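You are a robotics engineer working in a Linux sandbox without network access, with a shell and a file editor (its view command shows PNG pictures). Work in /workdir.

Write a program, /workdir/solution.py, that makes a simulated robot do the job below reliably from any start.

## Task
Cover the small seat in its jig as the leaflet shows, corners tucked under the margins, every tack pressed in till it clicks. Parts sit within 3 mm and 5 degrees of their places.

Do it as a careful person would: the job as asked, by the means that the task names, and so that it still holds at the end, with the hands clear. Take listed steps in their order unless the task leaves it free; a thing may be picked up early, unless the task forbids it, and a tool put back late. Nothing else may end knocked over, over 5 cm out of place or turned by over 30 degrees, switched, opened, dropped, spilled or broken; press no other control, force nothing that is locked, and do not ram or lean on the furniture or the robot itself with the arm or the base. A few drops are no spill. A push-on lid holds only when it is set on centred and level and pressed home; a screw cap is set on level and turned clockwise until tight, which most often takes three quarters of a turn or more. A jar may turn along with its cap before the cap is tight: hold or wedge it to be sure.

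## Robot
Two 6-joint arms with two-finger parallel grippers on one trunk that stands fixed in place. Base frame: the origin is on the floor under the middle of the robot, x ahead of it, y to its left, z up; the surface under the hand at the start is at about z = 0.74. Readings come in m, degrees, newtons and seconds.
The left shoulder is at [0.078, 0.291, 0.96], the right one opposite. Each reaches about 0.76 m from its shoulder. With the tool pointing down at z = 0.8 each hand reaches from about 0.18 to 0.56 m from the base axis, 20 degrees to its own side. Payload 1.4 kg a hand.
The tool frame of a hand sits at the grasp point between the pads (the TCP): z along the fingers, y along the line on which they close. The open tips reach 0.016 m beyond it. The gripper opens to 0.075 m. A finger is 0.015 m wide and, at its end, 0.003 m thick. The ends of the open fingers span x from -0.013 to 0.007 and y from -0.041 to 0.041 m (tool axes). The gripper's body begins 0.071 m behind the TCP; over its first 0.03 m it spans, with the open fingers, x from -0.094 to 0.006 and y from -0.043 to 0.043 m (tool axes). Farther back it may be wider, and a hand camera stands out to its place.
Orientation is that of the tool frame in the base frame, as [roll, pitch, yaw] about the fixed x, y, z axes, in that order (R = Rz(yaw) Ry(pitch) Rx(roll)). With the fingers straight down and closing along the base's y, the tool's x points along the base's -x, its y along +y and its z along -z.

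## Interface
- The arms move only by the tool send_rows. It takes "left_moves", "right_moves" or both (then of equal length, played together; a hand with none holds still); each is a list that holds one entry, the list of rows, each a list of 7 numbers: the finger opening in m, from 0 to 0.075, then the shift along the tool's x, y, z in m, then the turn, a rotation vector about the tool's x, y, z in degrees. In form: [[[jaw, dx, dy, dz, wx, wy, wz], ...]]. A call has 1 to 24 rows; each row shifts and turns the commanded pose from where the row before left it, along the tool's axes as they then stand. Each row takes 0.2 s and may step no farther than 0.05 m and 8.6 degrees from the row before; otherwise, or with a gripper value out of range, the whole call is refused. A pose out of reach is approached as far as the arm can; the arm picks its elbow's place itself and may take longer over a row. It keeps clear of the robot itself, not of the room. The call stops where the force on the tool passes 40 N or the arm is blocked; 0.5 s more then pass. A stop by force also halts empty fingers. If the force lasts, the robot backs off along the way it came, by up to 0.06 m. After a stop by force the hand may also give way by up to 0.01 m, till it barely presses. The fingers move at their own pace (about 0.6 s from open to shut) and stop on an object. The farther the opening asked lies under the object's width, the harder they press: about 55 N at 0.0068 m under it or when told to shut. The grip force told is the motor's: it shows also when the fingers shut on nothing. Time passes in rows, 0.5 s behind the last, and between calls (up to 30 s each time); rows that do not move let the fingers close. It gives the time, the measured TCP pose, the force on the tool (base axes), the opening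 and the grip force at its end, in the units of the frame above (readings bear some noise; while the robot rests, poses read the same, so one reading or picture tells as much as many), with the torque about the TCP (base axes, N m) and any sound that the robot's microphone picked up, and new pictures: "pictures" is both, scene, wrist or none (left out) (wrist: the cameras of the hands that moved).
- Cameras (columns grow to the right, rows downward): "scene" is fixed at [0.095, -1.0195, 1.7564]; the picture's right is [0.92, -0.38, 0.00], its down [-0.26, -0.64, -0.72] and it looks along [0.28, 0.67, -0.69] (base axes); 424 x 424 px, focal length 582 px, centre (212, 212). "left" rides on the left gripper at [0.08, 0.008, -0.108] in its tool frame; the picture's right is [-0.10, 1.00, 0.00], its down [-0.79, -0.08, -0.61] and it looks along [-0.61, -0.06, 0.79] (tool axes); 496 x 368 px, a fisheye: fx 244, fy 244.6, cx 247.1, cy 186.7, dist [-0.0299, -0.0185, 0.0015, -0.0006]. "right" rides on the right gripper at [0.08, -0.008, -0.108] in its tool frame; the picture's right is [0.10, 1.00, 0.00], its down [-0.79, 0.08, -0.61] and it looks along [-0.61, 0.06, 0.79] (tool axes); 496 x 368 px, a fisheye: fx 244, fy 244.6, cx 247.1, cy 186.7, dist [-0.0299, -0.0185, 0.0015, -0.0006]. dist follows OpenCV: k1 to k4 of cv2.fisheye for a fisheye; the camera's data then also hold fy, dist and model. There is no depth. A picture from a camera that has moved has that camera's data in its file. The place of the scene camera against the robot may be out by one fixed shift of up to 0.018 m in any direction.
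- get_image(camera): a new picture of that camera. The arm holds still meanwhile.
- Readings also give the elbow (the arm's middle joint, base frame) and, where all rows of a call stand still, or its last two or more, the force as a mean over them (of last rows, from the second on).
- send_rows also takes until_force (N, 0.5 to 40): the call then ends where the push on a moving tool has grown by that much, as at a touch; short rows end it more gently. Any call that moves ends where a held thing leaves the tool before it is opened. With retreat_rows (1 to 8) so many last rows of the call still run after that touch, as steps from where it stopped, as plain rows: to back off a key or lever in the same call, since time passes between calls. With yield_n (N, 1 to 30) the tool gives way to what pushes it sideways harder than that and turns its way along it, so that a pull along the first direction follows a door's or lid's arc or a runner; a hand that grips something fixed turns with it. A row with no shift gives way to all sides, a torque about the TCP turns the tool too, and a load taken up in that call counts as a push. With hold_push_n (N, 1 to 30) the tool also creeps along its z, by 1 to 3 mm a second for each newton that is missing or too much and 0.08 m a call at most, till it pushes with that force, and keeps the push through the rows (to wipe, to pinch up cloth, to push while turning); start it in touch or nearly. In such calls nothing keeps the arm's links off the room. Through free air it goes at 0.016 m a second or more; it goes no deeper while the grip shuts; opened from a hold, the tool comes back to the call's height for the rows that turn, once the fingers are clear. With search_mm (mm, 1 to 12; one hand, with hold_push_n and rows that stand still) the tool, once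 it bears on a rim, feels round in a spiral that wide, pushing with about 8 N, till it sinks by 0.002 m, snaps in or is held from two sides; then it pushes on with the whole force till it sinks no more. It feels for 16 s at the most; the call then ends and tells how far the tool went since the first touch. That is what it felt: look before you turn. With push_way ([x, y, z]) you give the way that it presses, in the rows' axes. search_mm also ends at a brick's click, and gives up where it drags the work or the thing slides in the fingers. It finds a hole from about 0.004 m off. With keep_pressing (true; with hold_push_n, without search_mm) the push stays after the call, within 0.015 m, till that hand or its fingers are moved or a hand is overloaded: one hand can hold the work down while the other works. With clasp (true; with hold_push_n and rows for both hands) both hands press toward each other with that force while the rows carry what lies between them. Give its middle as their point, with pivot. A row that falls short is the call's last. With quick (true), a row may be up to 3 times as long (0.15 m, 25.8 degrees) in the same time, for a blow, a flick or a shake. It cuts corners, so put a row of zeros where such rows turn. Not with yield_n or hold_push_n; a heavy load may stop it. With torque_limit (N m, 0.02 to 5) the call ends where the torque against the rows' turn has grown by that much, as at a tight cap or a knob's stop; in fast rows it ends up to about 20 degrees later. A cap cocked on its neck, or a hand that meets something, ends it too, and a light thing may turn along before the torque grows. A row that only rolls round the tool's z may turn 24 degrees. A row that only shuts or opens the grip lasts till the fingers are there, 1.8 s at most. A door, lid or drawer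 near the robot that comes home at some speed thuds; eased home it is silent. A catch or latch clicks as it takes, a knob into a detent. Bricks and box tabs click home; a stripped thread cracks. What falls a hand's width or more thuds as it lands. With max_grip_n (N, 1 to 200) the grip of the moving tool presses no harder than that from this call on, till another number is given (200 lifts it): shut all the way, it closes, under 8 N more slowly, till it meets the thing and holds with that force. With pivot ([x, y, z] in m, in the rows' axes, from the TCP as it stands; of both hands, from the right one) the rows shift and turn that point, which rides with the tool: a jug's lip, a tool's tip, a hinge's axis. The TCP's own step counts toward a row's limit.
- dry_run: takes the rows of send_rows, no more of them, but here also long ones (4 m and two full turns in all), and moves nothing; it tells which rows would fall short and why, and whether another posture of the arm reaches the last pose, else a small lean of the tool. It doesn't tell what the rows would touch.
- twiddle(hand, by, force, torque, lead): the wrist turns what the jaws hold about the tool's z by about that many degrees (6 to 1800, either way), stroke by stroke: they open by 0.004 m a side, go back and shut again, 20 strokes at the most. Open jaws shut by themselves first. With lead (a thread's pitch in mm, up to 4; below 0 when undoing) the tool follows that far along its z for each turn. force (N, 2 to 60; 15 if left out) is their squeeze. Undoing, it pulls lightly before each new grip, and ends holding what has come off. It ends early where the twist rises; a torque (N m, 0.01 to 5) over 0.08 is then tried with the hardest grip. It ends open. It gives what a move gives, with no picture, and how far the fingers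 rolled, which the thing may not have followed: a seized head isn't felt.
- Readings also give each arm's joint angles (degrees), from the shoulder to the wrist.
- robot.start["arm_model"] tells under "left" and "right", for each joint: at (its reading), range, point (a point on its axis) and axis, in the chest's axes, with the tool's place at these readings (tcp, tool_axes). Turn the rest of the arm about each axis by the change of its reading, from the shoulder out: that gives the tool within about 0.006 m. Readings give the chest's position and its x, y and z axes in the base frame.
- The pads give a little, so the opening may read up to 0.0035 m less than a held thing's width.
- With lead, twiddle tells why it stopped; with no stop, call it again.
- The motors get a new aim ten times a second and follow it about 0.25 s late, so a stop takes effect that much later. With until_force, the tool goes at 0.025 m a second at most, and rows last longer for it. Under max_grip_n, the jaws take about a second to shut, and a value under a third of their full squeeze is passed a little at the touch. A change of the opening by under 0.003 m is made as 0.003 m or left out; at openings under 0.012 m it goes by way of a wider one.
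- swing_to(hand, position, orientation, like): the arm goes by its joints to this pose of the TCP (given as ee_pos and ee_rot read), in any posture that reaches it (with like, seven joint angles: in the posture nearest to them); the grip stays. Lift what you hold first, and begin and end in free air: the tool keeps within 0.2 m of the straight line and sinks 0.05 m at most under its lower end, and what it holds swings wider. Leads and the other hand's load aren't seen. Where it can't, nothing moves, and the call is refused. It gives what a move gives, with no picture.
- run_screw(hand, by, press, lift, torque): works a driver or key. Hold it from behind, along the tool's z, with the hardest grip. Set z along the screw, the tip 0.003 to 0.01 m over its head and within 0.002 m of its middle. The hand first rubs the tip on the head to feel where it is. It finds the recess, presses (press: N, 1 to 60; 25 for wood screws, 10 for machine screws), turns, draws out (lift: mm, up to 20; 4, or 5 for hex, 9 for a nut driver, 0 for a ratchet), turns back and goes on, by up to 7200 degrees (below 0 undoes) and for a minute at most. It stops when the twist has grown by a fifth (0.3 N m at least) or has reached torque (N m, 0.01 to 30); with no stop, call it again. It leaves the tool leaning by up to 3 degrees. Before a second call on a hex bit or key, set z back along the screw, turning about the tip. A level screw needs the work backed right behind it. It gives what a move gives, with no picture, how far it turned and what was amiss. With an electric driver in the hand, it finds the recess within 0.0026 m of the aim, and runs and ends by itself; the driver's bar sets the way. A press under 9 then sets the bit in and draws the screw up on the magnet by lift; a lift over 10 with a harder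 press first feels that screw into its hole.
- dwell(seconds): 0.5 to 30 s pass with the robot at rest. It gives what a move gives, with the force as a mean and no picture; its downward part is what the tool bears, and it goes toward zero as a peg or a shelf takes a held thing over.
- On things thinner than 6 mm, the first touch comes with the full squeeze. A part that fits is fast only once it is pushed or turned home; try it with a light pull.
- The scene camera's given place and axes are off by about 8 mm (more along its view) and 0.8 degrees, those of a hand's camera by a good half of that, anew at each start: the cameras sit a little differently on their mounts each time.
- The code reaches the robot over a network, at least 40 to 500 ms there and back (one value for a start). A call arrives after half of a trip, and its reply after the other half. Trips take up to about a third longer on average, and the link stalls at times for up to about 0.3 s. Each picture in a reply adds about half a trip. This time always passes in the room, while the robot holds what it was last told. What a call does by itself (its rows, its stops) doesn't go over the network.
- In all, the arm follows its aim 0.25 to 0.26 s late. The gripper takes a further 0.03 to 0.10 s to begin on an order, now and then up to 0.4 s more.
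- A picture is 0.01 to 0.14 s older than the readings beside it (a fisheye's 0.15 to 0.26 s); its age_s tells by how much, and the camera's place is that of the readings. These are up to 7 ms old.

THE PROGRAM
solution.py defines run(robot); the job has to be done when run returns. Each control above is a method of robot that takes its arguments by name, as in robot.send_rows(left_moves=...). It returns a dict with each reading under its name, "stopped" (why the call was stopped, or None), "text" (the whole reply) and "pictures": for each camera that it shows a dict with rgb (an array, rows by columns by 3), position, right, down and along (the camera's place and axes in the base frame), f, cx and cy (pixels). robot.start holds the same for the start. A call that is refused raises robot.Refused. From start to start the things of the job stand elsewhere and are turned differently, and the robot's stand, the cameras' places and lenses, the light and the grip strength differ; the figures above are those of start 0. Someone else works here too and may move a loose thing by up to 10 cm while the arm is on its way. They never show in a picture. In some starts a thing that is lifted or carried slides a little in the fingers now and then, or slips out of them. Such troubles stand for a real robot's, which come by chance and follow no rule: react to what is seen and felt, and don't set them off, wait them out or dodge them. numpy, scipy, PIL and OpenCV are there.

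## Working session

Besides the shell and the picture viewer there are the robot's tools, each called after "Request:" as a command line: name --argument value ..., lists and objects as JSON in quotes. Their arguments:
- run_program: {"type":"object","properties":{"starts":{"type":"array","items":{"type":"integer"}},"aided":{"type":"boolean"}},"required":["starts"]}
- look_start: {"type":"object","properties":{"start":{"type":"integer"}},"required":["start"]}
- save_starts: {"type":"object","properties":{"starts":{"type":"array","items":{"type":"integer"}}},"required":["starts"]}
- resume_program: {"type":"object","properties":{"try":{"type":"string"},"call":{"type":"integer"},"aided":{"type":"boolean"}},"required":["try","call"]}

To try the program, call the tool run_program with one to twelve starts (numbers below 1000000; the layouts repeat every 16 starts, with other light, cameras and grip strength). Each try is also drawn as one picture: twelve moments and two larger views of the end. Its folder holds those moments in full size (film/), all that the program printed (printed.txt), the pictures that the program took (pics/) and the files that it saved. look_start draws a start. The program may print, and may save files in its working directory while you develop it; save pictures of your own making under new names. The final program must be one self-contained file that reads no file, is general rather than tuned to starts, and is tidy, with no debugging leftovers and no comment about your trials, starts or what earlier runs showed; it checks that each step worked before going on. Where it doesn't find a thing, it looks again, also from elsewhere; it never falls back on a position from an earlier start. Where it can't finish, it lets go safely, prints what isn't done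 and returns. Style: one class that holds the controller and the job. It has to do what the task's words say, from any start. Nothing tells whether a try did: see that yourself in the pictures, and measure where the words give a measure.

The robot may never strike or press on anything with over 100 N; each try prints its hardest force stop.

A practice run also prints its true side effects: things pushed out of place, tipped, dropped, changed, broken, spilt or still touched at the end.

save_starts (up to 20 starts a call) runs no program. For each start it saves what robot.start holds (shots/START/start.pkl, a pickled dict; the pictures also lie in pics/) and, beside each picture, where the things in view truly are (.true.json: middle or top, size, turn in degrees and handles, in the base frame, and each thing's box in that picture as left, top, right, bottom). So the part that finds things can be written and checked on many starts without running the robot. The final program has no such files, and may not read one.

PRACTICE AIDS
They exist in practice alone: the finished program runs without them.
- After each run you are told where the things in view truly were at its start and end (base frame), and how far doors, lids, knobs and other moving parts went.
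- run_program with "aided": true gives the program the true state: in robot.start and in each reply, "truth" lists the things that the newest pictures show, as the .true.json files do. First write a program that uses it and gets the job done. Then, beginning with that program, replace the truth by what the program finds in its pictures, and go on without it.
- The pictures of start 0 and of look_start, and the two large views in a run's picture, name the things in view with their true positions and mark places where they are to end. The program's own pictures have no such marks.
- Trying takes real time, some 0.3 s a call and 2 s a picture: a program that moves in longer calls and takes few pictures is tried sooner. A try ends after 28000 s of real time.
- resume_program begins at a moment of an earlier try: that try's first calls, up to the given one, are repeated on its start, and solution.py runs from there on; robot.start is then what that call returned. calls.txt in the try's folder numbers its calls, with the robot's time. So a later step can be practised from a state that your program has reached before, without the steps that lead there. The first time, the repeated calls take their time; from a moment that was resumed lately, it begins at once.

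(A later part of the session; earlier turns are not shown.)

View /workdir/v/a.png

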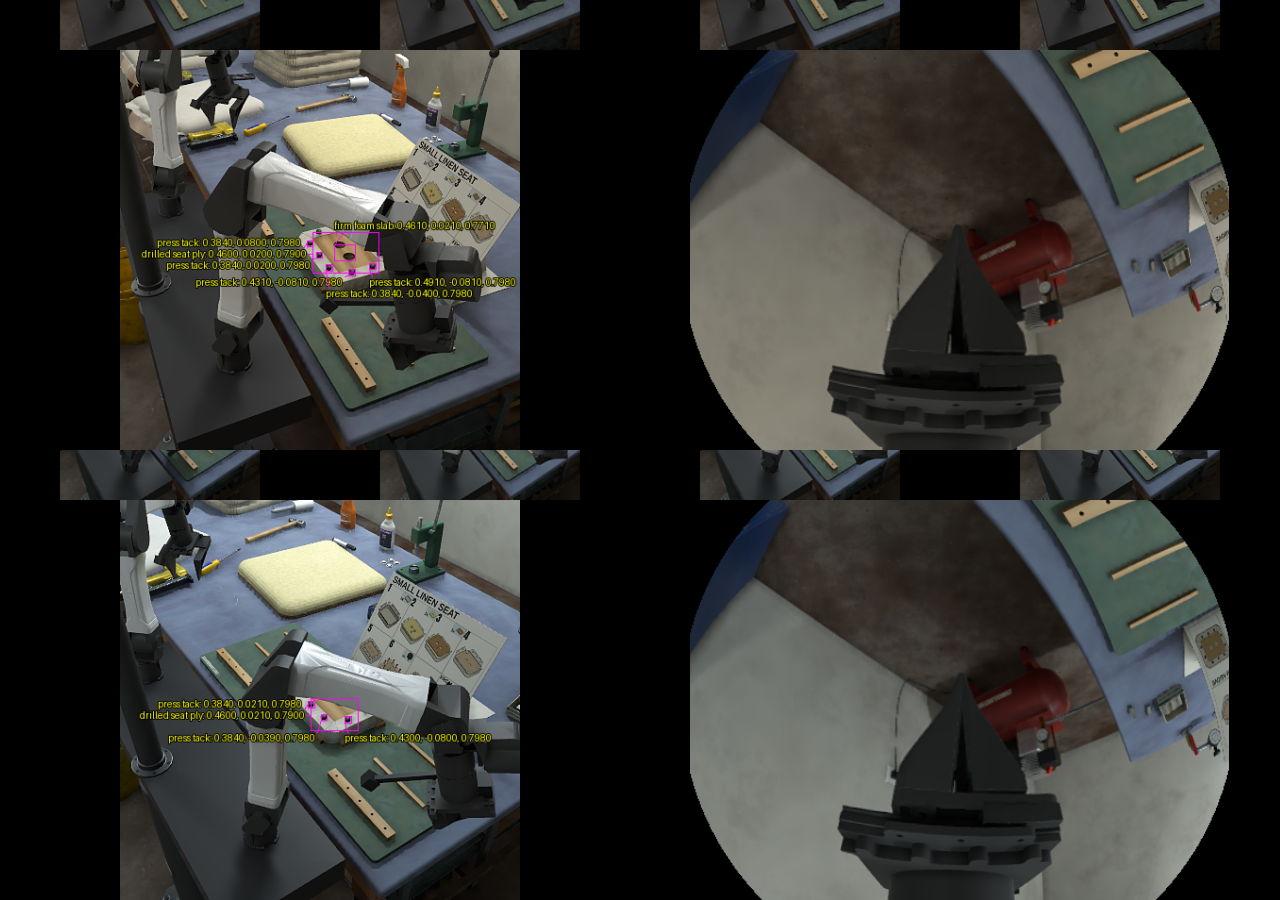

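```bash
cd /workdir && python - <<'EOF'
import cv2,glob,numpy as np,os
rows=[]
for n in (510,526):
    F=sorted((p for p in glob.glob(f'/workdir/runs/082_start{n}/pics/*.png') if 'scene' not in p),key=lambda f:int(os.path.basename(f).split('_')[0]))[-4:]
    ims=[]
    for f in F:
        im=cv2.imread(f)[0:290,68:428].copy(); cv2.putText(im,f'{n} '+os.path.basename(f),(4,18),0,0.5,(0,255,255),1); ims.append(im)
    rows.append(np.hstack(ims))
cv2.imwrite('/workdir/v/a.png',np.vstack(rows))
EOF
```

```text
(no output)
```

View /workdir/v/a.png

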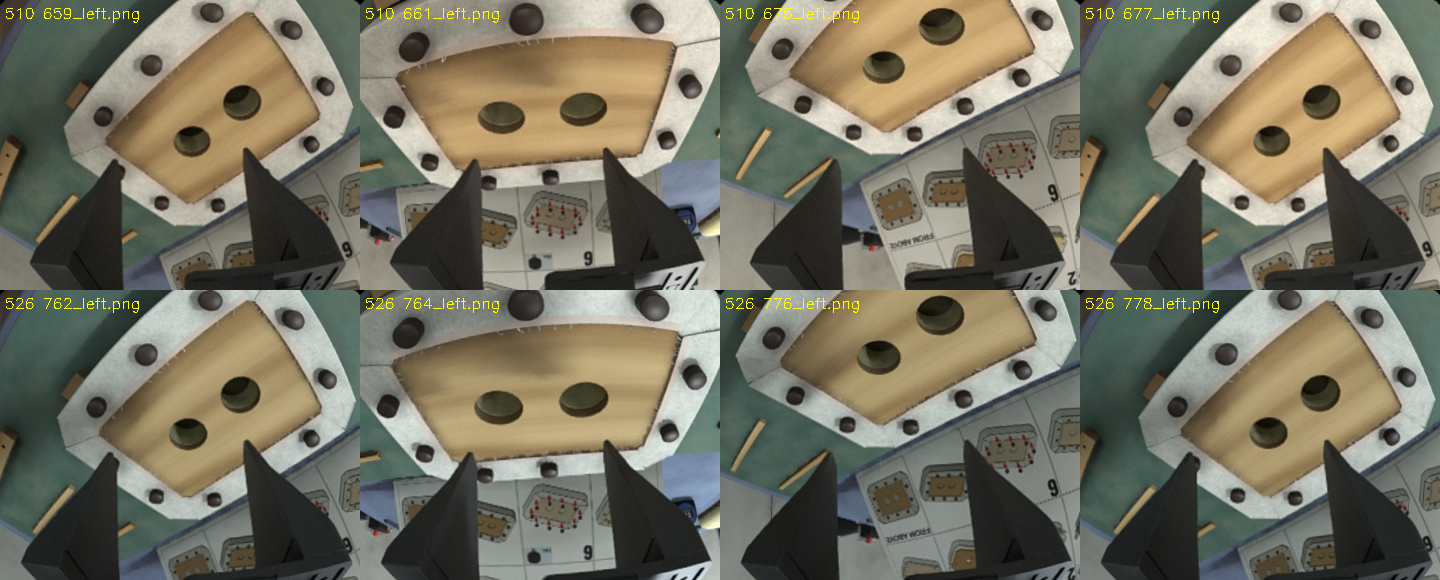

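```bash
cd /workdir && cmp solution.py final_v8.py && echo same; grep -n "open(\|pickle\|truth\|imwrite\|imread\|\.note(\|TODO\|import " solution.py; echo ---; grep -n "#" solution.py | grep -v -- '------' | cut -c1-150; echo ---; grep -n -i "trial\|earlier\|layout\|seed\|debug" solution.py; echo ---; grep -n "print(" solution.py; awk 'length>120' solution.py | wc -l; python - <<'EOF'
import ast,re
s=open('/workdir/solution.py').read(); t=ast.parse(s)
names=[n.name for n in ast.walk(t) if isinstance(n,ast.FunctionDef)]+[x.id for n in t.body if isinstance(n,ast.Assign) for tg in n.targets for x in ast.walk(tg) if isinstance(x,ast.Name)]
print('unused:',[n for n in set(names) if len(re.findall(r'\b'+n+r'\b',s))<2])
EOF
cat runs/08[12]_*/printed.txt | sed 's/row [0-9]* ([a-z]* hand)/row/' | sort | uniq -c | sort -rn
```

```text
same
6:from itertools import chain, islice, product, tee
7:from types import SimpleNamespace as Bag
9:import cv2
10:import numpy as np
11:from scipy.linalg import block_diag, solve_triangular
12:from scipy.ndimage import distance_transform_cdt
13:from scipy.spatial.transform import Rotation
---
20:# The jig's frame: origin on the mat under the middle of the seat, x away from the robot, z up.
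27:# An eyelet's brass rim and its bore; where the brass glints as white as the linen, only the bore shows.
54:# The ply's circling descent drags the foam back and to the left, so the middle of the two is this far from the ply's.
57:# A finger's outline in the tool's axes: x, z and its thickness there.
65:# Balls (x, y, z, radius) that cover the rest of the hand: the rail, the motor, the wrist and the camera.
70:# An arm's errors: joint zeros, camera shift and turn, base shift and tilt, sag, link lengths, play, lens.
845:        # A strip of table between a head and the table's edge is a streak like a pin in blue, but not in red.
2040:        self.foam.part = None  # The ply is about to hide it, so it is a landmark no more.
---
1789:                    places, trials = tee(places)
1791:                    if any(self.lay_pose(arm, held, place) for place in islice(trials, 40)):
---
1275:            print('the pictures of the jig don\'t agree; looking again')
1496:                print(f'{trouble}; looking again')
1581:                    print(f'{trouble}; trying again')
1994:                print(f'{trouble}; going on')
2003:            print(trouble)
2051:            print('The seat is covered, and all ten tacks have clicked.')
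2053:            print(f'Not done: {trouble}.')
0
unused: ['__init__']
     24 The seat is covered, and all ten tacks have clicked.
     11 a tack isn't where it was; going on
      6 stopped in row: the held thing left the tool; going on
      3 the foam has left the fingers; looking again
      3 neither hand can press a tack; going on
      3 a tack doesn't go into its eyelet; going on
      2 the right arm fell short of its place; going on
      2 the fingers don't get hold of a tack; going on
      2 neither hand can get at a tack; going on
      1 the right hand doesn't get to its place; trying again
      1 the ply has left the fingers; looking again
      1 it isn't clear how a tack lies; going on
      1 a tack doesn't stand in its eyelet; going on
```

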